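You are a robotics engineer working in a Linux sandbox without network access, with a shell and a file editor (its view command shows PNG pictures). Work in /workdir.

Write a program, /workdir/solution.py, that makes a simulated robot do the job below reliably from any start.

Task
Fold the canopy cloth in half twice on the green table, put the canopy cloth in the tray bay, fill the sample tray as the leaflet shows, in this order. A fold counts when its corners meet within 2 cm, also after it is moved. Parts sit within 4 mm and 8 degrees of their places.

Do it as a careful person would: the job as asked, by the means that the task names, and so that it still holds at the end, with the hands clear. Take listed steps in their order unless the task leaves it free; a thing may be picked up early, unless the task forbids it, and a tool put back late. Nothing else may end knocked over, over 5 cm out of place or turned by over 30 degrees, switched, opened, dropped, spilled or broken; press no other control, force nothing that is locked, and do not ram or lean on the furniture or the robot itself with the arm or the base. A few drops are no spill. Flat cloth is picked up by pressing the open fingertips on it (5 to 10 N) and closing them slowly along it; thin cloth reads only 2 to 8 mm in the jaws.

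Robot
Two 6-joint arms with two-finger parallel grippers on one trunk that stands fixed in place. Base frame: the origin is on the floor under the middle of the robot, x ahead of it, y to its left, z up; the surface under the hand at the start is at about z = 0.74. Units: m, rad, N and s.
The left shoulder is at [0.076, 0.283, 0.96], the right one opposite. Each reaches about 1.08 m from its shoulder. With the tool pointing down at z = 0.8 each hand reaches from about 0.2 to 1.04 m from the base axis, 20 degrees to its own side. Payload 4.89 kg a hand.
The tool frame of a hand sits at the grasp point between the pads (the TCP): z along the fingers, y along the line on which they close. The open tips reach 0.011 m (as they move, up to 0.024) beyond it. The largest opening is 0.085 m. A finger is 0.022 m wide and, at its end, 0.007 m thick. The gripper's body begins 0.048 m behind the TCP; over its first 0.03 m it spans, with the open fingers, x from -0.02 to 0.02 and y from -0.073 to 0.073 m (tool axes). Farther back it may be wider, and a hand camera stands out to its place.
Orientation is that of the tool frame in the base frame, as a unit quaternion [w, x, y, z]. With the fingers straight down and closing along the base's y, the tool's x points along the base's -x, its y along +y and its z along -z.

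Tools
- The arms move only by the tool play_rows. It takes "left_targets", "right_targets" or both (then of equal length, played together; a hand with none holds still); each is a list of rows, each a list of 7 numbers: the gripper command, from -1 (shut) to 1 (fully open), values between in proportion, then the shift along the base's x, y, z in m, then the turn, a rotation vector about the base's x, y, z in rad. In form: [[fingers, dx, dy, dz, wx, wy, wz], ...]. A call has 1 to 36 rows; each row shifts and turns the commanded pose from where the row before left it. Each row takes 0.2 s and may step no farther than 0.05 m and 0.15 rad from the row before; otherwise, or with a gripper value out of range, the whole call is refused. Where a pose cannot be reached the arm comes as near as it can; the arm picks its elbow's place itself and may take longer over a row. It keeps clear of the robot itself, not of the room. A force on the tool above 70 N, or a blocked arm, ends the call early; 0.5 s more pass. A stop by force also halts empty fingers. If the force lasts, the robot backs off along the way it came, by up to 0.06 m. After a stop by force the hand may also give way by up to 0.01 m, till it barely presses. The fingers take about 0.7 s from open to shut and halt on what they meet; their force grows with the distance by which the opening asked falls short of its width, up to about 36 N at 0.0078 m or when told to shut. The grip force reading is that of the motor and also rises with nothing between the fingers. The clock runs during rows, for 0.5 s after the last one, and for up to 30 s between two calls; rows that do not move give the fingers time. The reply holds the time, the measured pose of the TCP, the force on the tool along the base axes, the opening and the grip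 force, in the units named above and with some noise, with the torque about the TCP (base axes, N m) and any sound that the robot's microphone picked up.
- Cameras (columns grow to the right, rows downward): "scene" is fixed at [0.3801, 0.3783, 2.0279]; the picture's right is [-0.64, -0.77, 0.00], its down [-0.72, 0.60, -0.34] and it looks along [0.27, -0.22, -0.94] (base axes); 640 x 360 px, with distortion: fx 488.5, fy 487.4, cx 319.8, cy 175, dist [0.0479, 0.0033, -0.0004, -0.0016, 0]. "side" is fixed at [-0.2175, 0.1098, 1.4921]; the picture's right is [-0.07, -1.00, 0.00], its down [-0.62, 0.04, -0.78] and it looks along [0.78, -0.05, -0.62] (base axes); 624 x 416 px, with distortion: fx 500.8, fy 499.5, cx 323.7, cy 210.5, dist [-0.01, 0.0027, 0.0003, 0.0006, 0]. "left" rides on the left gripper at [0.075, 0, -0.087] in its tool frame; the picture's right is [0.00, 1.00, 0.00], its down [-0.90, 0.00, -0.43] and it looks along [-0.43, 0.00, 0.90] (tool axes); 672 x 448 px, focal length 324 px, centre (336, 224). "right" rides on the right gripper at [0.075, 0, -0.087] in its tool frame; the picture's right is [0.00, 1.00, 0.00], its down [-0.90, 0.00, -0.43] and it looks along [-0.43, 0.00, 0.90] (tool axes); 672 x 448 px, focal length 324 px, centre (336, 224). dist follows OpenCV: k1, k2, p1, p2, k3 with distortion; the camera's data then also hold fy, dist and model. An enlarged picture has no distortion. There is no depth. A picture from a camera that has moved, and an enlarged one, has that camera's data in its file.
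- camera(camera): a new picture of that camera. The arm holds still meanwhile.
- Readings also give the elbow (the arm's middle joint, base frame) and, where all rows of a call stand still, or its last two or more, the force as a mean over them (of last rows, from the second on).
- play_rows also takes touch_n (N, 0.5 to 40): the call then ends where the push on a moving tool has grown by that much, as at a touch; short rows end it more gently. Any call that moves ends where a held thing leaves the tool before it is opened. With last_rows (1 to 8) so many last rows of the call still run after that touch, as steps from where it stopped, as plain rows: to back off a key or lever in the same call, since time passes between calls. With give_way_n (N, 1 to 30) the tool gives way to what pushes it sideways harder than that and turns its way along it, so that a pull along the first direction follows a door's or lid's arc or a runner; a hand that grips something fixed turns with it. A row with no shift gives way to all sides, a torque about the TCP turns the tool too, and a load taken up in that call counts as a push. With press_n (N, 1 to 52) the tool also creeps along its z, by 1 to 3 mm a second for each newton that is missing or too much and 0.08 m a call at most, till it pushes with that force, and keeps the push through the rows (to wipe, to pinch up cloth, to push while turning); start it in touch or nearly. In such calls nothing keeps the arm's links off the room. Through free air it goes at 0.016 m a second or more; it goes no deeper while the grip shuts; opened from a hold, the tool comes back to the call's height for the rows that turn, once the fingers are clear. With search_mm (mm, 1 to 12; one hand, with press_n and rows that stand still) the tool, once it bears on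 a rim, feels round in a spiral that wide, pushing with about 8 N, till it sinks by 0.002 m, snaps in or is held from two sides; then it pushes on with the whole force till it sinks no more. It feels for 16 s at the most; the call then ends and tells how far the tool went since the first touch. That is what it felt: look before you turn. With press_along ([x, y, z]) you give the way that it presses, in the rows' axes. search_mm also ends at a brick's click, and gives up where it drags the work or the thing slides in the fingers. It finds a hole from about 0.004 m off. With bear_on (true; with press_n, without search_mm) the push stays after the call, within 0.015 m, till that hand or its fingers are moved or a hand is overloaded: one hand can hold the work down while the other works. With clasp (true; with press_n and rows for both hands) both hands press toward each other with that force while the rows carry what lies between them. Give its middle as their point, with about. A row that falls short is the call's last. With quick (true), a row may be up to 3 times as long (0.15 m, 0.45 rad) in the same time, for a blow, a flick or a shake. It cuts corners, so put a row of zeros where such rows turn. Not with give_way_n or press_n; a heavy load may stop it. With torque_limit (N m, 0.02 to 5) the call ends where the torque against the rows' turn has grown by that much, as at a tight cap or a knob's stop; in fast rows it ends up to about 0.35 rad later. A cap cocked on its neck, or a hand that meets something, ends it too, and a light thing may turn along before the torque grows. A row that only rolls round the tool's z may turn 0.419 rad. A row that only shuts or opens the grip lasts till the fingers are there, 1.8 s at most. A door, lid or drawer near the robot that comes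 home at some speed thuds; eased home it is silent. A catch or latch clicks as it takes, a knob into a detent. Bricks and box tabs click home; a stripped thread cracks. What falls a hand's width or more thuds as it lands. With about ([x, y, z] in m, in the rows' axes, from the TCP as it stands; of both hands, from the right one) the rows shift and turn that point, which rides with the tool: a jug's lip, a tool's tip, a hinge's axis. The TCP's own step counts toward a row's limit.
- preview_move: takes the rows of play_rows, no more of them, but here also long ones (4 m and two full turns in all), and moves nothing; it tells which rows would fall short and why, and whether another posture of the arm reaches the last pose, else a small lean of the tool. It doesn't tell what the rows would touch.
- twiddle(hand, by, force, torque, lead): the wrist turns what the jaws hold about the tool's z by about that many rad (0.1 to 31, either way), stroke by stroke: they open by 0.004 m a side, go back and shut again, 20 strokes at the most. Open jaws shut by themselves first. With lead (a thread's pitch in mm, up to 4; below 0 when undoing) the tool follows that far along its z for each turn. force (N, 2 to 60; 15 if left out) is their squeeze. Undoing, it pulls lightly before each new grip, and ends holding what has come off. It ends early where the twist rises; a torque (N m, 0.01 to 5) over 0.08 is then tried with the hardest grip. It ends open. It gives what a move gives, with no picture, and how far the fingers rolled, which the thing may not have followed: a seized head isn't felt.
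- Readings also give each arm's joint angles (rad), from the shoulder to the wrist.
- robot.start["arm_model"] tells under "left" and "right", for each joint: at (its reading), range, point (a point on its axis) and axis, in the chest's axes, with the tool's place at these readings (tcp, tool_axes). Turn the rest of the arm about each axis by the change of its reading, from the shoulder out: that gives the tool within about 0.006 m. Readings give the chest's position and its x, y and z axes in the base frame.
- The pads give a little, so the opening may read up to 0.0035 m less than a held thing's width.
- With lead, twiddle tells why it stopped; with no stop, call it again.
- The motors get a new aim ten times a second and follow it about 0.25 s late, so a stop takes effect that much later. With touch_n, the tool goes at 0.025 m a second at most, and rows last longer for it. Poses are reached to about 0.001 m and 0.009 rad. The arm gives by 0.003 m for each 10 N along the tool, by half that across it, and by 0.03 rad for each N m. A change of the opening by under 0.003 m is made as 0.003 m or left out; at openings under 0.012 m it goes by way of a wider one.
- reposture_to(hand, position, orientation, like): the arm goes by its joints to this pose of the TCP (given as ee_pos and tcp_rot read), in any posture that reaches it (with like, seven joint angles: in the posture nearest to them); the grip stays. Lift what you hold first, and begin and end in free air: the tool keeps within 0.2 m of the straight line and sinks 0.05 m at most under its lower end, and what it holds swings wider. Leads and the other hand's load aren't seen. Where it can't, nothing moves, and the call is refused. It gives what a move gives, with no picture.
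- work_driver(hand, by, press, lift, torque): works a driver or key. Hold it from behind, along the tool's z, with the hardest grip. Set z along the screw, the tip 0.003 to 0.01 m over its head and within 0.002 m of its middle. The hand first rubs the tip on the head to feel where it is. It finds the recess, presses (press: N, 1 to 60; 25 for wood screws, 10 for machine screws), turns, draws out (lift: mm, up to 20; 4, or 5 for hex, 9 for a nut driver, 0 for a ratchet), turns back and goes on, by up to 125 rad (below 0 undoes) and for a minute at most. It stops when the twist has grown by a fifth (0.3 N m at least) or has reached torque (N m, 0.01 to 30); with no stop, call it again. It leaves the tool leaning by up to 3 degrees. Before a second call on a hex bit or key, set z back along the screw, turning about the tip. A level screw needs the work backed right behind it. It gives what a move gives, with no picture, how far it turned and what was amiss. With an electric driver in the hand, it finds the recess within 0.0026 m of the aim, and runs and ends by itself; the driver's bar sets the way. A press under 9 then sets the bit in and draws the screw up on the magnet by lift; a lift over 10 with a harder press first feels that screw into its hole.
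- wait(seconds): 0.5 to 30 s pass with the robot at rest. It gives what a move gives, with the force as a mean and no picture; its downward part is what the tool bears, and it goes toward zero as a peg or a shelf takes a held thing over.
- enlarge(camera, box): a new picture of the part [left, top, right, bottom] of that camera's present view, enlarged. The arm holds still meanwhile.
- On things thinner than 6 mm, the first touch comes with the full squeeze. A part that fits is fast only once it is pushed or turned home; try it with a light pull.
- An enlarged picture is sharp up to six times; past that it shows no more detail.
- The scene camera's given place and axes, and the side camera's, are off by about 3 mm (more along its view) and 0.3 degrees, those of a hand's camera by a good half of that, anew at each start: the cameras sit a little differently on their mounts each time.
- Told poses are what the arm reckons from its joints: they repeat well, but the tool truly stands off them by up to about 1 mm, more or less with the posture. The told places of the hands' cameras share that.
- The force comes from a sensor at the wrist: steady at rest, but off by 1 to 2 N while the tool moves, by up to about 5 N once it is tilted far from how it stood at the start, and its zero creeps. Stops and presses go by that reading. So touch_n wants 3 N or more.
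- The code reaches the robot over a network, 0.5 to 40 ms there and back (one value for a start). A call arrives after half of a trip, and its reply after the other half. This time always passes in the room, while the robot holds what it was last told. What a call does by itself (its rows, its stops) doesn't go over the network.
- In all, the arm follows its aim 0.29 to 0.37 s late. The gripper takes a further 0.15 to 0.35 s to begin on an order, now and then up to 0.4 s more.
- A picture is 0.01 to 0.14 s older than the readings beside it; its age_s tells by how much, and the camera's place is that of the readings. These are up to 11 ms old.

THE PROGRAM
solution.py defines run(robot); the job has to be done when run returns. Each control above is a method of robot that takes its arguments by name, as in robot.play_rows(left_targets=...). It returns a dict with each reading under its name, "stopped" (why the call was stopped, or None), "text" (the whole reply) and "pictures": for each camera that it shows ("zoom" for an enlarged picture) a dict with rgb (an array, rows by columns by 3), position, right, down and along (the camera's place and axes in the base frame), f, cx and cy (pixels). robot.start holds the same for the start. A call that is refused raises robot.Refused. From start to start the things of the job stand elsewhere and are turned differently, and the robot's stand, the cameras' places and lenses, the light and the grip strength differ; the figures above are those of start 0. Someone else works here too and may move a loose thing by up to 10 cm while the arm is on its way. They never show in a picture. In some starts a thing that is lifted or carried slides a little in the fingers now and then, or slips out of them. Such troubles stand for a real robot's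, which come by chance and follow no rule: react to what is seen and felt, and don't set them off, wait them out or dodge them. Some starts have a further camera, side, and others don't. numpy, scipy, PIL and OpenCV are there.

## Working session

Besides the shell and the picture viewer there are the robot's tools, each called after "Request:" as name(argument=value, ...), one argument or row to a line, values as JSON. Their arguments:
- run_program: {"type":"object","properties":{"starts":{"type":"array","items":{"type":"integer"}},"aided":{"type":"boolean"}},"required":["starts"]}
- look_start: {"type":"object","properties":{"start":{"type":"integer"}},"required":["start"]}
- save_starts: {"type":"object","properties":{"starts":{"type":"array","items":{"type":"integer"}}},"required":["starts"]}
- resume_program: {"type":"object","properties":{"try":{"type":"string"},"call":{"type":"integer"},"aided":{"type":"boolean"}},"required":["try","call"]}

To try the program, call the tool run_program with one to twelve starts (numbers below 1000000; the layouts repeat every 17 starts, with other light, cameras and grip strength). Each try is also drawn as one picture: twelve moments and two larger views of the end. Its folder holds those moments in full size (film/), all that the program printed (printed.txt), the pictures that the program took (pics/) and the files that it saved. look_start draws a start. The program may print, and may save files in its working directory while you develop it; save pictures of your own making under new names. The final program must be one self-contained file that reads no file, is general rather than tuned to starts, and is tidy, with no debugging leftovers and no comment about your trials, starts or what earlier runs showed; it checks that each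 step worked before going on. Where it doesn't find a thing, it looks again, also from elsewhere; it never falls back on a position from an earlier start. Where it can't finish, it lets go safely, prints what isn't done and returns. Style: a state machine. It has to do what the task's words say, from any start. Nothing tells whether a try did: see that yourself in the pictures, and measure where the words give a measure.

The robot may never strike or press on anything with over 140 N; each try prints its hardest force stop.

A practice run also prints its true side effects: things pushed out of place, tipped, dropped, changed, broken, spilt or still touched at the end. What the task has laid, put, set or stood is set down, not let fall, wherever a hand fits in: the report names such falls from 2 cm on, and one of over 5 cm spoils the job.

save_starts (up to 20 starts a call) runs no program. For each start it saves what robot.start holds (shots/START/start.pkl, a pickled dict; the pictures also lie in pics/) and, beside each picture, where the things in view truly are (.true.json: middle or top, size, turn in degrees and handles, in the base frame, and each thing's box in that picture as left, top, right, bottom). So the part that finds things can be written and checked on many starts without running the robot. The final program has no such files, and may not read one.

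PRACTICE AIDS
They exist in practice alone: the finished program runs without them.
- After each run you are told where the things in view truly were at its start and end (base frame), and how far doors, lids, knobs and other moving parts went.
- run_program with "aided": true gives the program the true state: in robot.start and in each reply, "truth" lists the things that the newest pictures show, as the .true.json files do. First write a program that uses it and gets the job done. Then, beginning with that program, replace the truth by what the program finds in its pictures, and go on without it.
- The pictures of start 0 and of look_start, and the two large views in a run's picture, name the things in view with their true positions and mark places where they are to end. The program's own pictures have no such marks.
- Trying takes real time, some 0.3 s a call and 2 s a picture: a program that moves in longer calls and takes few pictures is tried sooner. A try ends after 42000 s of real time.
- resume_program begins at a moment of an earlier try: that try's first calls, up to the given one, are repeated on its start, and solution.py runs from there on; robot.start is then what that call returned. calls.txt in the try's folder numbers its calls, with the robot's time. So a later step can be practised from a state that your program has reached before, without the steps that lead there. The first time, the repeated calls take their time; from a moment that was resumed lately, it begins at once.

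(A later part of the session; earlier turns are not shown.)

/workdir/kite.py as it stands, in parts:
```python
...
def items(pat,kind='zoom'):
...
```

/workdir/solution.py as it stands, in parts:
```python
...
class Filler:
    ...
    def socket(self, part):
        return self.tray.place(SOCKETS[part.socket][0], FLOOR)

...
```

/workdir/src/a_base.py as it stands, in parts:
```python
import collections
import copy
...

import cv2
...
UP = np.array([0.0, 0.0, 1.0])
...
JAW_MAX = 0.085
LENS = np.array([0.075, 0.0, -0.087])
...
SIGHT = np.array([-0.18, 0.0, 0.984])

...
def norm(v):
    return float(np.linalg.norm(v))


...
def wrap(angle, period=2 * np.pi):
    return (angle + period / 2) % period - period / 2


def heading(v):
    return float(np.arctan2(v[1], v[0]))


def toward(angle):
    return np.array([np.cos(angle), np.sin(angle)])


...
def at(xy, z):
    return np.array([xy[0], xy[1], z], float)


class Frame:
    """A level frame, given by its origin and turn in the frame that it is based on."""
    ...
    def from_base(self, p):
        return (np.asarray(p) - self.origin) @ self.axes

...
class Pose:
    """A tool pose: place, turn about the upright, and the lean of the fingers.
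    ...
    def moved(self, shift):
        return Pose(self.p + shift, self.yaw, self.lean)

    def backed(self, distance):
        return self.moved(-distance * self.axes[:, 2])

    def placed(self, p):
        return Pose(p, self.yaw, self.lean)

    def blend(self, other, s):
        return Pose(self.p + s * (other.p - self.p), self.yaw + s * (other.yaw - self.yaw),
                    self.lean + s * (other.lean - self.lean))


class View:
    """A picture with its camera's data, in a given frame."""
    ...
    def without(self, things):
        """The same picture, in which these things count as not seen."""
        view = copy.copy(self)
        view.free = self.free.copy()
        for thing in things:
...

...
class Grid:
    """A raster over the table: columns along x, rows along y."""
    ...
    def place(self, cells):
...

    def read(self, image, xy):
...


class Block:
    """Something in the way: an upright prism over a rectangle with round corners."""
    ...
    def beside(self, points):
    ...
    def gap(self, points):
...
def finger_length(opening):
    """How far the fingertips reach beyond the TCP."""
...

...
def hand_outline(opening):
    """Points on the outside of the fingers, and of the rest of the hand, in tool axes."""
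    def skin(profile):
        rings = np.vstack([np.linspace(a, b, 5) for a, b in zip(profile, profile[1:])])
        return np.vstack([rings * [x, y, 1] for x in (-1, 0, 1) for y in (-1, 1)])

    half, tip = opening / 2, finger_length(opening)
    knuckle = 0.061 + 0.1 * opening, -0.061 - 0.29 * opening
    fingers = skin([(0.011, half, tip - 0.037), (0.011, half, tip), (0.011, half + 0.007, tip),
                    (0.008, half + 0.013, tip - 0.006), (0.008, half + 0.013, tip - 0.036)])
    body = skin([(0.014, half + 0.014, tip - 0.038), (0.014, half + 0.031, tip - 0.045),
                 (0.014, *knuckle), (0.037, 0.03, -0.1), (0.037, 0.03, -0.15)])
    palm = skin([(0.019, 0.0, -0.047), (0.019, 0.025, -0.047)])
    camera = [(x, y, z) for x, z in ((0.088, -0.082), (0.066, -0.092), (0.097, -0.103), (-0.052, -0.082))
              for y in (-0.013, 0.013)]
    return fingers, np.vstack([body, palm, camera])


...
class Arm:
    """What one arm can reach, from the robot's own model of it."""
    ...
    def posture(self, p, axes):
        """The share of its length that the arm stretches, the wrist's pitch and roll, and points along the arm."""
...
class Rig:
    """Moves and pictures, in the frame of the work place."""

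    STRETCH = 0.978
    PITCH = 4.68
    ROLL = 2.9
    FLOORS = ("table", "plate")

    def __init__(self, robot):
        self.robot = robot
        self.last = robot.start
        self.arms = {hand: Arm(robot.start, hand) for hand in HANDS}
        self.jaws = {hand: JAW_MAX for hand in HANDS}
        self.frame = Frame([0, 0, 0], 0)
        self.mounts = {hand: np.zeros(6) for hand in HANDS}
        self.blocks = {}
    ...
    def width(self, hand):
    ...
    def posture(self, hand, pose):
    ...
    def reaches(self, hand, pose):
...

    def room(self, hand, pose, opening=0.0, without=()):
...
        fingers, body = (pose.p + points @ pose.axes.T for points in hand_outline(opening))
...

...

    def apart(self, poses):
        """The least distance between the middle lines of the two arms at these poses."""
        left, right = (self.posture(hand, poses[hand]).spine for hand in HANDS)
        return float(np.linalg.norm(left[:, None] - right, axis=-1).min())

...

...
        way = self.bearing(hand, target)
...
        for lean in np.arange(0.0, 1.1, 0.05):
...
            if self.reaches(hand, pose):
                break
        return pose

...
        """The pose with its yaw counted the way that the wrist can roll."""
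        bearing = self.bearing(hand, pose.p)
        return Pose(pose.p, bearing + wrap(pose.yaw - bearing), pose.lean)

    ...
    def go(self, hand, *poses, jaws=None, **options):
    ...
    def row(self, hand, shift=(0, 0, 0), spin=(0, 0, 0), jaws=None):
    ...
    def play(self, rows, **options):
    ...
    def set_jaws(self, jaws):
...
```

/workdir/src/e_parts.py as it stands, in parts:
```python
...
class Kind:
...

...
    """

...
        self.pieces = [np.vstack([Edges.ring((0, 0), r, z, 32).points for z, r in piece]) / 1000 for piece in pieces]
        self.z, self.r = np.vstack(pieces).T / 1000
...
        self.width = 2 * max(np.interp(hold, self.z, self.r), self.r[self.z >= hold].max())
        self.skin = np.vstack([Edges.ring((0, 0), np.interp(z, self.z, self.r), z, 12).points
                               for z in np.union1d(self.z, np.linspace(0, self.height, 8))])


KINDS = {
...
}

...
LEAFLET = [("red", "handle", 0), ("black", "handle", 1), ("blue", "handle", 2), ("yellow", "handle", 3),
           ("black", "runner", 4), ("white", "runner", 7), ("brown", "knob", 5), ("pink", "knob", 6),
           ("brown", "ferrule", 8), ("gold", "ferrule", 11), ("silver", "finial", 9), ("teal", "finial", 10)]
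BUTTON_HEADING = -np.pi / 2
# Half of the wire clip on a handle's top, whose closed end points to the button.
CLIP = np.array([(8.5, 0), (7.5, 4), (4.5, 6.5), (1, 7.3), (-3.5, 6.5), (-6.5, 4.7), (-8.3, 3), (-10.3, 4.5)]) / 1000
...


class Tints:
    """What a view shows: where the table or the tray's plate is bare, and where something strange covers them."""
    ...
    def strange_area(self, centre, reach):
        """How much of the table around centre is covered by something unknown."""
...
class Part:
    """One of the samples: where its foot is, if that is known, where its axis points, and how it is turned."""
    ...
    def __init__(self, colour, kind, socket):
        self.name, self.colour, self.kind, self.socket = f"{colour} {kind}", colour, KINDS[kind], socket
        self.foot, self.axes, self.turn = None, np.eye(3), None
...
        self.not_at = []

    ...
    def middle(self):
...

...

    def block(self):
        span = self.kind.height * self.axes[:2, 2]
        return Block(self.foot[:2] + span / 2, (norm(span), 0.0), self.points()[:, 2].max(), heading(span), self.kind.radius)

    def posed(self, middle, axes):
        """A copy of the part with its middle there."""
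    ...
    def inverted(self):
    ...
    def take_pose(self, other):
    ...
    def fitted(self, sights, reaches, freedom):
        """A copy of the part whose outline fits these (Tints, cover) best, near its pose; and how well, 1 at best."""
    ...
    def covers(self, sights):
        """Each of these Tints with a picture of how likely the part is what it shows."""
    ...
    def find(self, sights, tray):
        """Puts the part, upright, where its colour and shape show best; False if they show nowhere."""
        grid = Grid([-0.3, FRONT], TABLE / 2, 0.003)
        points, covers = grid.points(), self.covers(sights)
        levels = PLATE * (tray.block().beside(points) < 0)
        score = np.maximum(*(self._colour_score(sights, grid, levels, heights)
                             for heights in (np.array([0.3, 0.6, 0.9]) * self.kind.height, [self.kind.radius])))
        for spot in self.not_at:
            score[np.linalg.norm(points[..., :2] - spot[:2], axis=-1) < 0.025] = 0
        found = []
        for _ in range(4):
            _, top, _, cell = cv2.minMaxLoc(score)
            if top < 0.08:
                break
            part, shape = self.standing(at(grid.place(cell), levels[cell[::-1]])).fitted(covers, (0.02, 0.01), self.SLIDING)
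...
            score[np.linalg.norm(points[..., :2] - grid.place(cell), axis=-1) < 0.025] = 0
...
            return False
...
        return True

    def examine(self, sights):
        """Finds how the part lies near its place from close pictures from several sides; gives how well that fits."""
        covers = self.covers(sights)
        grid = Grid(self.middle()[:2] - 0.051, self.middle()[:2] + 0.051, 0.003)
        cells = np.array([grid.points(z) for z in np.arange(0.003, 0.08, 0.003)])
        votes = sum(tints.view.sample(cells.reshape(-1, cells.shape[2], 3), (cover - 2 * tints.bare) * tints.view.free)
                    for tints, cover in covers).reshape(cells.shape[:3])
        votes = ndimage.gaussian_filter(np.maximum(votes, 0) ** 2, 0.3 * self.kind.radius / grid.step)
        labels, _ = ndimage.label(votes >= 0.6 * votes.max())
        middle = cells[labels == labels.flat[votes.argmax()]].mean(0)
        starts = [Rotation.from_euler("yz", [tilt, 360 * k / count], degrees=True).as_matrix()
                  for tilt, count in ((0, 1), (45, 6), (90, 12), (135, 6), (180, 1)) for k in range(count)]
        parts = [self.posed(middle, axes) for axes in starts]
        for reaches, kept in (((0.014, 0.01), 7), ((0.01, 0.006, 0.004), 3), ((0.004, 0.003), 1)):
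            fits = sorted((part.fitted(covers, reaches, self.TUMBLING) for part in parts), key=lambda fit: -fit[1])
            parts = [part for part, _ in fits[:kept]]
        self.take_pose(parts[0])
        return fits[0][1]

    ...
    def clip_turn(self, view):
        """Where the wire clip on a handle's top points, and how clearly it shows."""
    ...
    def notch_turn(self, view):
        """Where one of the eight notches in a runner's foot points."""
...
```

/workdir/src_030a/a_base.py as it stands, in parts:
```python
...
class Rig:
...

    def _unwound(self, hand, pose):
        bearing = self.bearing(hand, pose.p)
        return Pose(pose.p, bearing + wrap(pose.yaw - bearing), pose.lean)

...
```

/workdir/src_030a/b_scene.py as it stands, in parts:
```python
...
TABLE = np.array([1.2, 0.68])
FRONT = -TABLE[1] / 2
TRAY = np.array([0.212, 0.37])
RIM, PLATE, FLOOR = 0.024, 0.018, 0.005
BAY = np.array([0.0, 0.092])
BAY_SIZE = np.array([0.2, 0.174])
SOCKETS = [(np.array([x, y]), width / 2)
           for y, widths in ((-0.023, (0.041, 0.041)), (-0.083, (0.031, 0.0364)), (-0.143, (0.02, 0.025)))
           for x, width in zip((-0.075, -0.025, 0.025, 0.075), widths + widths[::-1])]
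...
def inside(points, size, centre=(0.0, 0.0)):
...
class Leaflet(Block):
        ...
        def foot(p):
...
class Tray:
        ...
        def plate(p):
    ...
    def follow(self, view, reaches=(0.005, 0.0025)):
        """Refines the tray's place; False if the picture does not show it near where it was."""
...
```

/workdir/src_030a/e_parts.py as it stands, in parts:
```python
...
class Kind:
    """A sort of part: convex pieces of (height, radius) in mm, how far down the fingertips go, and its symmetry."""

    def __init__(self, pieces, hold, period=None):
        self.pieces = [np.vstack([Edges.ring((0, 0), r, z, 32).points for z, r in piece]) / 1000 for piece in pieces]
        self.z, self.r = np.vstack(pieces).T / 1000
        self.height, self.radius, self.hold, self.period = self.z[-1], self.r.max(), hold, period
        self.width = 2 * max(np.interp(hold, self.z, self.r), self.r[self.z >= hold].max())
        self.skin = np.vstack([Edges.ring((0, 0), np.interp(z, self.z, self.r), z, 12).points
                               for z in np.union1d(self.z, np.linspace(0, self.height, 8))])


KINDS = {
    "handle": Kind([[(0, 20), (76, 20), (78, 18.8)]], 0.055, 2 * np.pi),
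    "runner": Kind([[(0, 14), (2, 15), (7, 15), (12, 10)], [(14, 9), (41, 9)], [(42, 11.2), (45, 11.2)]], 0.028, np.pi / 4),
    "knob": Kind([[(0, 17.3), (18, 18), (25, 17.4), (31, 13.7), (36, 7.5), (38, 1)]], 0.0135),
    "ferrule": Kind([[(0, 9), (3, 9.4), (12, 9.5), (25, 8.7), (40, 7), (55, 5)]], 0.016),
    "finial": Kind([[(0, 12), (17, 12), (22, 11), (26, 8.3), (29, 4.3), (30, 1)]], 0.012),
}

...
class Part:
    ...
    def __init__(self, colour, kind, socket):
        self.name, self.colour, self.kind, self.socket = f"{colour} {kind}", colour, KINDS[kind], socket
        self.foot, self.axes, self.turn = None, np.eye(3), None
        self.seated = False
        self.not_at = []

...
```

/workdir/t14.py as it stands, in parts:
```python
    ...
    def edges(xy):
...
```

View /workdir/tmp/a.png

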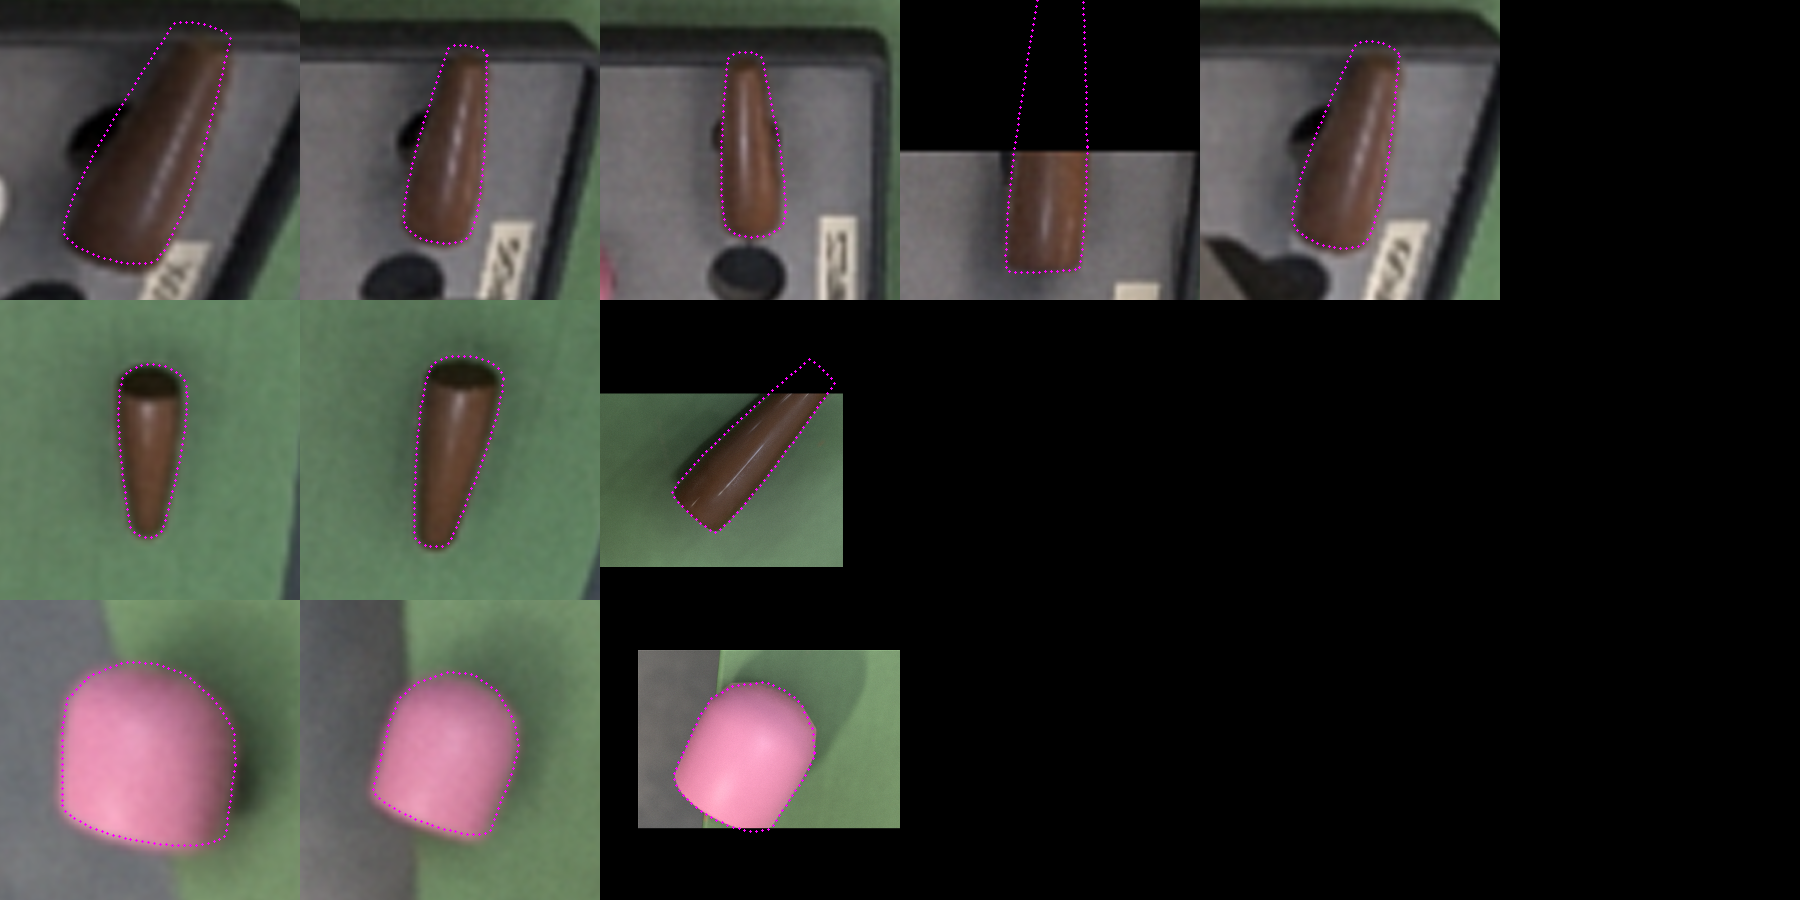

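```bash
cd /workdir; cp -r src src_030a; python3 - <<'E'
s=open('src/a_base.py').read()
s=s.replace("import copy\n","import copy\nimport functools\n")
s=s.replace("def hand_outline(opening):","@functools.lru_cache(64)\ndef hand_outline(opening):")
s=s.replace("    ROLL = 2.9\n","    ROLL = 2.9\n    FLOORS = (\"table\", \"plate\")\n")
old=s[s.index("    def room(self, hand"):s.index("    def apart(")]
new='''    def room(self, hand, pose, opening=0.0, without=()):
        """The least gap between the hand or its arm and the known things; fingers may touch what is worked on."""
        fingers, body = (pose.p + points @ pose.axes.T for points in hand_outline(opening))
        points = np.vstack([self.posture(hand, pose).spine, body, fingers])
        thick = np.pad(Arm.THICK, (0, len(body) + len(fingers)))
        return min((float((block.gap(points) - thick)[:-len(fingers) if name in self.FLOORS else None].min())
                    for name, block in self.blocks.items() if name not in without), default=1.0)

    def room_along(self, hand, path):
        """The least room on the way from where the hand is through these poses."""
        poses = [self.unwound(hand, pose) for pose in [self.pose(hand), *path]]
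        return min(self.room(hand, a.blend(b, s), self.jaws[hand])
                   for a, b in zip(poses, poses[1:]) for s in np.linspace(0.1, 1, 10))

'''
s=s.replace(old,new)
old=s[s.index("    def facing(self"):s.index("    def _unwound(")]
new='''    def facing(self, hand, target, distance, yaw=None, sight=SIGHT, pitch=0.0):
        """The steepest pose from which the hand's camera has the target along sight, in the tool's axes."""
        way = self.bearing(hand, target)
        yaw = way if yaw is None else yaw
        for lean in np.arange(0.0, 1.1, 0.05):
            pose = Pose(target, yaw, pitch * toward(yaw) + lean * toward(way))
            pose = pose.moved(-pose.axes @ (LENS + distance * sight))
            if self.reaches(hand, pose):
                break
        return pose

'''
s=s.replace(old,new).replace("_unwound","unwound")
s=s.replace("    def unwound(self, hand, pose):\n","    def unwound(self, hand, pose):\n        \"\"\"The pose with its yaw counted the way that the wrist can roll.\"\"\"\n")
open('src/a_base.py','w').write(s)

s=open('src/e_parts.py').read()
s=s.replace('''    """A sort of part: convex pieces of (height, radius) in mm, how far down the fingertips go, and its symmetry."""

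    def __init__(self, pieces, hold, period=None):''','''    """A sort of part, made of convex pieces of (height, radius) in mm.

    Upright, the fingertips go down to hold; toppled, it is taken at its waist.
    It looks the same after a turn by period, or after any turn if that is None.
    """

    def __init__(self, pieces, hold, waist, period=None):''')
s=s.replace("        self.height, self.radius, self.hold, self.period = self.z[-1], self.r.max(), hold, period\n","        self.height, self.radius = self.z[-1], self.r.max()\n        self.hold, self.waist, self.period = hold, waist, period\n")
s=s.replace("]], 0.055, 2 * np.pi)","]], 0.055, 0.03, 2 * np.pi)").replace("]], 0.028, np.pi / 4)","]], 0.028, 0.023, np.pi / 4)").replace("]], 0.0135)","]], 0.0135, 0.016)").replace("]], 0.016),\n    \"finial","]], 0.016, 0.016),\n    \"finial").replace("]], 0.012),\n}","]], 0.012, 0.013),\n}")
s=s.replace("        self.seated = False\n","        self.seated = self.doubtful = False\n")
s=s.replace('''    def block(self):
        span''','''    def upright(self):
        return self.tilt() < 0.2

    def block(self):
        span''')
old=s[s.index("            unmoved = self.foot is not None"):s.index("    def examine(")]
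new='''            unmoved = self.foot is not None and norm((part.foot - self.foot)[:2]) < 0.01
            if top + shape > 0.55:
                found.append((top + shape + 0.3 * unmoved, unmoved, part))
            score[np.linalg.norm(points[..., :2] - grid.place(cell), axis=-1) < 0.025] = 0
        if not found:
            self.foot, self.doubtful = None, True
            return False
        _, unmoved, part = max(found, key=lambda entry: entry[0])
        self.doubtful |= self.foot is not None and not unmoved
        self.take_pose(part)
        return True

'''
s=s.replace(old,new)
open('src/e_parts.py','w').write(s)
E
grep -n '"handle": Kind' -A5 src/e_parts.py; grep -n "_unwound\|\.room(" src/d_cloth.py
cat > src/f_fill.py <<'E'


# ---------------------------------------------------------------- handling the parts

class Grip(collections.namedtuple("Grip", "yaw pitch height bite")):
    """The hand across a part: how far up its axis the pads are, and how far the fingertips go past that."""

    def on(self, part):
        pose = Pose(part.placed(self.height * UP), self.yaw, self.pitch * toward(self.yaw))
        return pose.backed(finger_length(part.kind.width) - self.bite)


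# A part's next move: the grip where it is, the grip at the goal, the part at the goal, and whether that is its socket.
Move = collections.namedtuple("Move", "start end goal seats")


class Planner:
    """Chooses how a part is taken, where it goes, and by which way."""

    HAND = "right"
    CLEAR, GAP, BITE = 0.1, 0.02, 0.012
    TO_LET_GO = 0.005

    def __init__(self, rig, tray):
        self.rig, self.tray = rig, tray

    def home(self, part):
        """A copy of the part in its socket."""
        return part.standing(self.tray.place(SOCKETS[part.socket][0], FLOOR))

    @staticmethod
    def opening(part):
        """How wide the jaws are as they come down on the part."""
        return part.kind.width + 0.01 if part.upright() else 2 * part.kind.radius + 0.013

    def hover(self, pose):
        return pose.backed(self.CLEAR / -pose.axes[2, 2])

    def sunk(self, part, grip):
        """How deep the fingertips would be in the table or the plate."""
        pose = grip.on(part)
        fingers = pose.p + hand_outline(part.kind.width)[0] @ pose.axes.T
        return -min(self.rig.blocks[name].gap(fingers).min() for name in Rig.FLOORS)

    def _room(self, part, grip, opening):
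        """The least gap for the hand on and over the part, up to 1 cm, or -1 if it does not reach there."""
        rig, pose = self.rig, grip.on(part)
        poses = [pose, pose.moved(self.CLEAR * UP), self.hover(pose)]
        if not all(rig.reaches(self.HAND, pose) for pose in poses):
            return -1.0
        return min(0.01, *(rig.room(self.HAND, pose, opening, [part.name]) for pose in poses))

    def _grips(self, part, yaws, pitches, depths):
        """(merit, grip) for each yaw and pitch that has room, at the first (height, bite) that stays off the floor."""
        rig, now = self.rig, self.rig.pose(self.HAND)
        roll, bearing = wrap(now.yaw - rig.bearing(self.HAND, now.p)), rig.bearing(self.HAND, part.foot)
        for yaw in yaws:
            for pitch in pitches:
                grips = (Grip(yaw, pitch, *depth) for depth in depths)
                grip = next((grip for grip in grips if self.sunk(part, grip) < -0.001), None)
                room = self._room(part, grip, self.opening(part)) if grip else -1.0
                if room > 0.0015:
                    yield room + 0.5 * grip.bite - 0.001 * abs(wrap(yaw - bearing) - roll), grip

    def move(self, part):
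        """The move that brings the part nearest to being seated, or None."""
        return self._move_upright(part) if part.upright() else self._move_toppled(part)

    def _move_upright(self, part):
        rig, kind, goal = self.rig, part.kind, self.home(part)
        bearings = [rig.bearing(self.HAND, foot) for foot in (part.foot, goal.foot)]
        yaws = bearings[0] + np.radians(np.arange(0, 360, 7.5))
        if kind is KINDS["handle"] and part.turn is not None:
            yaws = part.turn + np.radians(np.add.outer([0, 180], [0, 15, -15, 30, -30, 38, -38, 44, -44]).ravel())
        depths = [(kind.hold + self.BITE, bite) for bite in (self.BITE, 0.009, 0.006)]
        socket_room = functools.cache(
            lambda grip: self._room(goal, grip, kind.width + self.TO_LET_GO) if self.sunk(goal, grip) < 0.006 else -1.0)
        direct, other = [], []
        for lean in np.arange(0.0, 0.95, 0.1):
            if direct and max(merit for merit, _ in direct) > 0.024 - 0.03 * lean:
                break
            for merit, grip in self._grips(part, yaws, {lean, -lean}, depths):
                other.append((merit - 0.03 * lean, grip))
                for yaw in self._socket_yaws(part, grip.yaw):
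                    end = grip._replace(yaw=yaw)
                    if socket_room(end) > 0.0005:
                        twist = abs(wrap(yaw - bearings[1]) - wrap(grip.yaw - bearings[0]))
                        direct.append((other[-1][0] + socket_room(end) - 0.0005 * twist, Move(grip, end, goal, True)))
        if direct:
            return max(direct, key=lambda option: option[0])[1]
        return self._to_free_spot(part, [(grip, grip.pitch, 0.0) for _, grip in sorted(other, reverse=True)])

    def _socket_yaws(self, part, yaw):
        """The yaws at the socket that turn the part as the leaflet shows, if it is taken at this yaw."""
        period = part.kind.period
        if period is None or part.turn is None:
            return self.tray.frame.yaw + np.radians(np.arange(0, 360, 15))
        return yaw + self.tray.frame.yaw + BUTTON_HEADING - part.turn + np.arange(0, 2 * np.pi - 0.01, period)

    def _move_toppled(self, part):
        """Stands the part up; where the hand cannot, it lays the part so that it can."""
        kind, axis = part.kind, part.axes[:, 2]
        yaws = heading(axis) + np.radians(np.arange(0, 360, 30 if axis[2] < -0.98 else 180))
        standing, laying = [], []
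        for most in (0.008, 0.004):
            depths = [(height, bite) for height in (kind.waist, kind.hold + self.BITE) for bite in np.arange(most, -0.001, -0.002)]
            for merit, grip in self._grips(part, yaws, np.arange(-1.0, 1.01, 0.1), depths):
                tilt = float(np.arctan2(axis[:2] @ toward(grip.yaw), axis[2]))
                for options, rest in ((standing, 0.0), (laying, np.sign(tilt) * np.pi / 2)):
                    pitch = grip.pitch + tilt - rest
                    if abs(pitch) < 1.05:
                        options.append((merit - 0.02 * (grip.pitch ** 2 + pitch ** 2), (grip, pitch, rest)))
        return self._to_free_spot(part, [option for options in (standing, laying) for _, option in sorted(options, reverse=True)])

    def aside(self, part, move):
        """The move that stands a held part on the table instead, or None."""
        return self._to_free_spot(part, [(move.end, move.end.pitch, 0.0)])

    def _free_spots(self, part):
        """Clear places near the part and its socket, where the hand can come from any side."""
        rig, found = self.rig, []
        spots = Grid([-0.1, FRONT + 0.05], [TABLE[0] / 2 - 0.05, 0.05], 0.02).points().reshape(-1, 3)
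        space = np.min([block.beside(spots) for name, block in rig.blocks.items() if name not in ("table", part.name)], 0)
        cost = sum(np.linalg.norm(spots - foot, axis=1) for foot in (part.foot, self.home(part).foot)) / 2
        cost += 3 * np.maximum(rig.blocks["table"].beside(spots), -0.1) - 10 * np.minimum(space, 0.06 if part.upright() else 0.08)
        for k in np.argsort(cost):
            bearing = rig.bearing(self.HAND, spots[k])
            far = at(spots[k, :2] + 0.02 * toward(bearing), 0.18)
            if space[k] > part.kind.radius + 0.015 and all(norm(spots[k] - spot) > 0.035 for spot in found) \
                    and all(rig.reaches(self.HAND, Pose(far, bearing + turn)) for turn in (-2, 0, 2)):
                found.append(spots[k])
                if len(found) == 6:
                    break
        return found

    def _to_free_spot(self, part, options):
        """The first of these (grip, pitch at the end, the part's tilt at the end) that has room at a free spot."""
        spots = self._free_spots(part)
        for grip, pitch, tilt in options:
            for spot in spots:
                bearing = self.rig.bearing(self.HAND, spot)
                wanted = bearing + np.pi * (tilt > 0) if tilt else grip.yaw
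                for turn in np.radians([0, 25, -25, 50, -50, 75, -75] + ([] if tilt else [100, -100, 125, -125, 150, -150, 180])):
                    end = grip._replace(yaw=wanted + turn, pitch=pitch)
                    axes = Rotation.from_euler("yz", [tilt, end.yaw]).as_matrix()
                    goal = part.posed(at(spot, part.kind.radius), axes) if tilt else part.standing(spot)
                    if self.sunk(goal, end) > -0.001:
                        break
                    if self._room(goal, end, self.opening(goal)) > 0.006:
                        return Move(grip, end, goal, False)
        return None

    def _track(self, part, start, end):
        """Four points over the table, joined by a way that keeps off tall things, the cloth and the edges."""
        rig, grid = self.rig, Grid(-TABLE / 2 - 0.1, TABLE / 2 + 0.1, 0.01)
        points = grid.points()
        ground = np.max([block.top * (block.beside(points) < (0.08 if name == "leaflet" else part.kind.radius + 0.018))
                         for name, block in rig.blocks.items() if name != part.name], 0)
        root = rig.frame.from_base(rig.arms[self.HAND].root)[:2]
        beyond = np.linalg.norm(points[..., :2] - root, axis=-1) - max(norm(start - root), norm(end - root), 0.75)
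        toll = 1 + (ground / 0.025) ** 2 + 20 * inside(self.tray.frame.from_base(points), BAY_SIZE + 0.04, BAY)
        toll += 300 * np.maximum(rig.blocks["table"].beside(points) + 0.06, 0) + 3000 * np.maximum(beyond, 0)
        best, chance = np.linspace(start, end, 4), np.random.default_rng(0)
        for spread in (0.1, 0.05, 0.02, 0.01):
            tracks = best + np.pad(spread * chance.standard_normal((300, 2, 2)), ((1, 0), (1, 1), (0, 0)))
            tolls = grid.read(toll, np.linspace(tracks[:, :-1], tracks[:, 1:], 30)).mean(0)
            best = tracks[(tolls * np.linalg.norm(np.diff(tracks, axis=1), axis=-1)).sum(1).argmin()]
        return best

    def _clear(self, part, load, pose):
        """The pose at the height where the load has a gap under it and the hand has room, and that room."""
        points = pose.p + load @ pose.axes.T
        rise = max(block.top - points[(block.beside(points) < 0.01) | (name == "table"), 2].min(initial=1.0)
                   for name, block in self.rig.blocks.items() if name not in (part.name, "leaflet"))
        pose = pose.moved((rise + self.GAP) * UP)
        while True:
            room = self.rig.room(self.HAND, pose, part.kind.width, [part.name])
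            if room > 0.01 or (pose.p + load @ pose.axes.T)[:, 2].min() > self.CLEAR:
                return pose, min(room, 0.01)
            pose = pose.moved(0.01 * UP)

    def way(self, part, move):
        """Poses that carry the held part to over its goal, never far over what lies beneath it."""
        rig = self.rig
        start, end = (rig.unwound(self.HAND, pose) for pose in (rig.pose(self.HAND), move.end.on(move.goal)))
        load = (move.goal.points() - end.p) @ end.axes
        track = self._track(part, start.p[:2], end.p[:2])
        along = np.cumsum([0, *np.linalg.norm(np.diff(track, axis=0), axis=1)])
        turns = np.array([[start.yaw, start.lean @ toward(start.yaw)], [end.yaw, move.end.pitch]])
        steps = np.linspace(0, 1, 2 + int(along[-1] / 0.015 + np.abs(turns[1] - turns[0]).sum() / 0.2))
        ways = []
        for going, turning in ((steps, steps), (1.5 * steps, 2 * steps - 1), (1.5 * steps - 0.5, 2 * steps)):
            places = np.column_stack([np.interp(going * along[-1], along, track[:, k]) for k in (0, 1)])
            angles = turns[0] + np.clip(turning, 0, 1)[:, None] * (turns[1] - turns[0])
            poses, rooms = zip(*[self._clear(part, load, Pose(at(xy, 0.1), yaw, pitch * toward(yaw)))
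                                 for xy, (yaw, pitch) in zip(places, angles)])
            heights = ndimage.grey_dilation([pose.p[2] for pose in poses], structure=[-0.05, -0.025, 0, 0, 0, -0.025, -0.05], mode="nearest")
            poses = [pose.placed(at(pose.p, z)) for pose, z in zip(poses, heights)]
            ways.append((min(rooms) - max(0, max(rig.posture(self.HAND, pose).stretch for pose in poses) - Rig.STRETCH), poses))
            if ways[-1][0] >= 0.01:
                break
        return max(ways, key=lambda way: way[0])[1]


class Filler:
    """Looks at the parts, takes them from the table and sets them into their sockets."""

    HAND = Planner.HAND
    SLANTED = np.array([-0.47, 0.0, 0.883])
    SQUEEZE = 0.011

    def __init__(self, rig, tray):
        self.rig, self.tray = rig, tray
        self.planner = Planner(rig, tray)
        self.parts = [Part(*step) for step in LEAFLET]

    def note_places(self):
        """Brings the things that the arms keep clear of up to date."""
        frame, blocks = self.tray.frame, {name: self.rig.blocks[name] for name in ("table", "leaflet")}
        blocks["plate"] = Block(frame.origin, TRAY, PLATE, frame.yaw)
        for k, side in enumerate(np.array([(1, 0), (-1, 0), (0, 1), (0, -1)])):
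            blocks[f"rim {k}"] = Block(self.tray.place(side * (TRAY / 2 - 0.003)), np.where(side, 0.006, TRAY), RIM, frame.yaw)
        for part in self.parts:
            if part.seated:
                part.take_pose(self.planner.home(part))
            if part.foot is not None:
                blocks[part.name] = part.block()
        self.rig.blocks = blocks

    def besides(self, part):
        """Everything that may hide the part."""
        return [other for other in self.parts if other is not part and other.foot is not None] + [self.rig.blocks["leaflet"]]

    def travel(self, pose, jaws):
        """Takes the empty hand to a pose over the parts, round the leaflet if that is in the way."""
        rig, start = self.rig, self.rig.pose(self.HAND)
        rig.jaws[self.HAND], top = jaws, max(start.p[2], pose.p[2])
        ways = [[pose]] + [[end.placed([end.p[0] + aside, min(end.p[1], front), top + rise]) for end in (start, pose)] + [pose]
                           for aside, front, rise in ((0.0, 1.0, 0.0), (0.02, -0.03, 0.0), (0.07, -0.05, 0.03))]
        rig.go(self.HAND, *max(ways, key=lambda way: min(rig.room_along(self.HAND, way), 0.02)))

    # -- looking

    def survey(self, spots):
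        rig, views = self.rig, []
        for spot in spots:
            bearing = rig.bearing(self.HAND, at(spot, 0))
            self.travel(rig.facing(self.HAND, at(spot, 0), 0.45, np.pi * (np.cos(bearing) < 0)), JAW_MAX)
            views.append(rig.view(self.HAND))
        return views

    def see_tray(self, views):
        """Brings the tray's place up to date; False if none of the views shows it."""
        views = [view.without([part for part in self.parts if part.foot is not None]) for view in views]
        found = any(self.tray.follow(view, (0.006, 0.003, 0.0015)) for view in views) or any(map(self.tray.search, views))
        self.note_places()
        return found

    def _close_up(self, part, spare):
        """Tints of an enlarged picture of the part and of so much around it."""
        pose = self.rig.pose(self.HAND)
        lens = dict(position=pose.p + pose.axes @ LENS, **dict(zip(("right", "down", "along"), LENS_AXES @ pose.axes.T)))
        wide = View({**self.rig.robot.start["pictures"][self.HAND], **lens}, Frame([0, 0, 0], 0))
        box = wide.box((part.points()[:, None] + spare * np.vstack([np.eye(3), -np.eye(3)])).reshape(-1, 3))
        return Tints(self.rig.view(self.HAND, box), self.tray, self.besides(part))

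    def measure(self, part):
        """Measures an upright part from where the hand is; gives how well it shows there, 1 being just enough."""
        tints = self._close_up(part, 0.009)
        fit, score = part.fitted(part.covers([tints]), (0.01, 0.005, 0.002), Part.SLIDING)
        if part.kind is KINDS["runner"]:
            fit.turn = fit.notch_turn(tints.view)
        if part.kind is KINDS["handle"]:
            fit.turn, shine = fit.clip_turn(tints.view)
            score *= shine > CLIP_SHINE
        part.take_pose(fit)
        return score / (0.15 if part.colour == "silver" else 0.33)

    def crowded(self, part):
        """Whether something unknown stands beside the part."""
        things = self.besides(part) + [part, self.tray.block()]
        return Tints(self.rig.view(self.HAND), self.tray, things).strange_area(part.foot, 0.07) > 0.00015

    def is_home(self, part):
        period, off = part.kind.period, part.foot - self.planner.home(part).foot
        turned_right = period is None or abs(wrap(part.turn - self.tray.frame.yaw - BUTTON_HEADING, period)) < np.radians(7)
        return part.upright() and norm(off[:2]) < 0.005 and abs(off[2]) < 0.006 and turned_right

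    def _look_from(self, part, yaw, pitch=0.0):
        rig, bearing = self.rig, self.rig.bearing(self.HAND, part.middle())
        poses = [rig.facing(self.HAND, part.middle(), distance, bearing + np.clip(wrap(yaw + turn - bearing), -2.4, 2.4), self.SLANTED, pitch)
                 for distance in (0.27, 0.33, 0.42, 0.55) for turn in (0.0, 0.5, -0.5)]
        self.travel(max(poses, key=lambda pose: min(rig.room(self.HAND, pose, JAW_MAX), 0.025)), JAW_MAX)
        return self._close_up(part, 0.055 - part.kind.radius)

    def examine(self, part):
        """Looks at the part from three sides to find how it stands or lies; False if it is not there."""
        bearing = self.rig.bearing(self.HAND, part.middle())
        if part.examine([self._look_from(part, bearing + turn) for turn in (-2.0, 0.0, 2.0)]) < 0.25:
            return False
        if part.kind is KINDS["handle"]:
            if part.axes[:, 2] @ at(-toward(bearing), 1.5) < 0:
                part.take_pose(part.inverted())
            view = (self._look_from(part, bearing) if part.upright() else self._look_from(part, heading(-part.axes[:, 2]), 0.35)).view
            if part.clip_turn(view)[1] < CLIP_SHINE:
                part.take_pose(part.inverted())
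        if part.upright():
            floors = np.array([FLOOR, PLATE] if self.tray.block().beside(part.foot) < 0 else [0.0])
            part.take_pose(part.standing(at(part.middle(), floors[np.abs(floors - part.foot[2]).argmin()])))
        return True

    # -- the moves

    def holds(self, part):
        return part.kind.width - self.SQUEEZE + 0.002 < self.rig.width(self.HAND) < 2 * part.kind.radius + 0.003

    def pick(self, part, grip):
        """Closes the jaws on the part; False if the hand meets something first or finds nothing."""
        rig, pose, opening = self.rig, grip.on(part), self.planner.opening(part)
        self.travel(pose.moved(Planner.CLEAR * UP), opening)
        over = max(other.points()[:, 2].max() for other in self.parts if other.foot is not None and norm(other.foot - part.foot) < 0.12)
        rig.go(self.HAND, pose.placed(at(pose.p, min(over + 0.035, pose.p[2] + Planner.CLEAR))))
        if not rig.go(self.HAND, pose, touch_n=5):
            return False
        rig.set_jaws({self.HAND: part.kind.width - self.SQUEEZE})
        return self.holds(part)

    def carry(self, part, move):
        """Lifts the held part and takes it to over its goal; False if the hand is stopped or has lost it."""
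        first, *way = self.planner.way(part, move)
        return all(self.rig.go(self.HAND, *poses, speed=0.12) and self.holds(part) for poses in ([first], way))

    def let_go(self, opening):
        rig = self.rig
        rig.set_jaws({self.HAND: opening})
        pose = rig.pose(self.HAND)
        rig.go(self.HAND, pose.moved(0.03 * UP), speed=0.06)
        rig.go(self.HAND, pose.moved(Planner.CLEAR * UP))

    def _lower(self, pose):
        """Brings the hand straight down to the pose, or until it touches."""
        rig, height = self.rig, self.rig.pose(self.HAND).p[2]
        if rig.go(self.HAND, pose.placed(at(pose.p, height)), pose.placed(at(pose.p, min(height, pose.p[2] + 0.03))), speed=0.1):
            rig.go(self.HAND, pose.moved(-0.004 * UP), touch_n=3)

    def set_down(self, part, move):
        self._lower(move.end.on(move.goal))
        self.let_go(self.planner.opening(move.goal))
        part.take_pose(move.goal)

    def insert(self, part, move):
        """Lowers the held part into its socket, feeling for it if need be; False if it does not go in."""
        rig, pose = self.rig, move.end.on(move.goal)
        bottom = pose.p[2] + max(self.planner.sunk(move.goal, move.end), 0.0)
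        self._lower(pose)
        for feeling in (dict(press_n=7, give_way_n=2), dict(press_n=8, search_mm=4)):
            if self.holds(part) and rig.pose(self.HAND).p[2] > bottom + 0.0035:
                rig.play({self.HAND: [rig.row(self.HAND)] * 4}, press_along=[0.0, 0.0, -1.0], **feeling)
        return self.holds(part) and rig.pose(self.HAND).p[2] <= bottom + 0.0035
E
python3 - <<'E'
s=open('/workdir/src/a_base.py').read()
s=s.replace("SIGHT = np.array(","LENS_AXES = np.array([[0.0, 1.0, 0.0], [-0.902, 0.0, -0.431], [-0.431, 0.0, 0.902]])\nSIGHT = np.array(")
open('/workdir/src/a_base.py','w').write(s)
s=open('/workdir/src/e_parts.py').read()
s=s.replace("(-10.3, 4.5)]) / 1000\n","(-10.3, 4.5)]) / 1000\nCLIP_SHINE = 0.06\n")
open('/workdir/src/e_parts.py','w').write(s)
E
grep -h "search\|give_way" runs/029_start*/notes.txt | head -8; grep -h -A3 "search_mm" runs/029_start*/notes.txt | head -60
```

```text
23:    "handle": Kind([[(0, 20), (76, 20), (78, 18.8)]], 0.055, 0.03, 2 * np.pi),
24-    "runner": Kind([[(0, 14), (2, 15), (7, 15), (12, 10)], [(14, 9), (41, 9)], [(42, 11.2), (45, 11.2)]], 0.028, 0.023, np.pi / 4),
25-    "knob": Kind([[(0, 17.3), (18, 18), (25, 17.4), (31, 13.7), (36, 7.5), (38, 1)]], 0.0135, 0.016),
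26-    "ferrule": Kind([[(0, 9), (3, 9.4), (12, 9.5), (25, 8.7), (40, 7), (55, 5)]], 0.016, 0.016),
27-    "finial": Kind([[(0, 12), (17, 12), (22, 11), (26, 8.3), (29, 4.3), (30, 1)]], 0.012, 0.013),
28-}
37:        return pose if rig.room(hand, pose, opening) > 0.002 else None
135:            if pose is None or rig.room(hand, pose) < 0.002:
383:            if all(pose and rig.room(hand, pose, 0.025) > 0.002 for pose in poses):
498:            if all(poses) and min(rig.room(hand, pose, 0.018, ["tray"]) for pose in poses) > 0.008:
115 184 r [ 299. -204.   44.] F[ 0. -0.  1.] w22.1 ['press_n', 'search_mm']
185 304 r [ 294. -257.   21.] F[ 1. -1.  2.] w17.2 ['press_n', 'search_mm']
116 204 r [ 256. -146.   60.] F[0. 4. 8.] w39.6 ['press_n', 'search_mm']
162 277 r [ 305. -207.   33.] F[-0. -0.  2.] w22.1 ['press_n', 'search_mm']
223 384 r [ 253. -204.   23.] F[-1. -0.  2.] w35.5 ['press_n', 'search_mm']
239 412 r [ 156. -261.   21.] F[ 1. -0.  1.] w18.0 ['press_n', 'search_mm']
255 441 r [ 307. -263.   21.] F[ 1. -1.  0.] w16.8 ['press_n', 'search_mm']
115 184 r [ 299. -204.   44.] F[ 0. -0.  1.] w22.1 ['press_n', 'search_mm']
115 184   ! the right tool went since the first touch: [-0.0001, -0.0013, -0.012]
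115 184   ! stopped in row 3 (right hand): it sank and bears again, or is held from two sides; the commanded pose is now the measured one
116 186 r [ 298. -205.  133.] F[ 0. -0. -1.] w22.1 []
--
185 304 r [ 294. -257.   21.] F[ 1. -1.  2.] w17.2 ['press_n', 'search_mm']
185 304   ! the right tool went since the first touch: [0.0035, 0.0014, -0.0121]
185 304   ! stopped in row 3 (right hand): it sank and bears again, or is held from two sides; the commanded pose is now the measured one
185 304 INSERT gold ferrule True [-3.   1.2 -0.3]
--
116 204 r [ 256. -146.   60.] F[0. 4. 8.] w39.6 ['press_n', 'search_mm']
116 204   ! the right tool went since the first touch: [-0.0021, -0.0058, 0.0001]
116 204 INSERT blue handle True [ 6.  -1.9  0.1]
117 205 r [ 256. -146.   60.] F[-0. -0.  0.] w45.6 []
--
162 277 r [ 305. -207.   33.] F[-0. -0.  2.] w22.1 ['press_n', 'search_mm']
162 277   ! the right tool went since the first touch: [-0.0019, -0.0018, -0.012]
162 277   ! stopped in row 3 (right hand): it sank and bears again, or is held from two sides; the commanded pose is now the measured one
162 277 INSERT white runner True [ 1.8 -1.6 -0.3]
--
223 384 r [ 253. -204.   23.] F[-1. -0.  2.] w35.5 ['press_n', 'search_mm']
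223 384   ! the right tool went since the first touch: [0.0014, 0.0014, -0.006]
223 384   ! stopped in row 3 (right hand): it sank and bears again, or is held from two sides; the commanded pose is now the measured one
223 384 INSERT pink knob True [-1.9  1.2  4.8]
--
239 412 r [ 156. -261.   21.] F[ 1. -0.  1.] w18.0 ['press_n', 'search_mm']
239 412   ! the right tool went since the first touch: [0.0003, 0.0004, -0.0119]
239 412   ! stopped in row 3 (right hand): it sank and bears again, or is held from two sides; the commanded pose is now the measured one
239 412 INSERT brown ferrule True [-0.1  0.9  0.2]
--
255 441 r [ 307. -263.   21.] F[ 1. -1.  0.] w16.8 ['press_n', 'search_mm']
255 441   ! the right tool went since the first touch: [-0.0001, -0.0013, -0.0119]
255 441   ! stopped in row 3 (right hand): it sank and bears again, or is held from two sides; the commanded pose is now the measured one
255 441 INSERT gold ferrule True [1.5 0.5 0.3]
```

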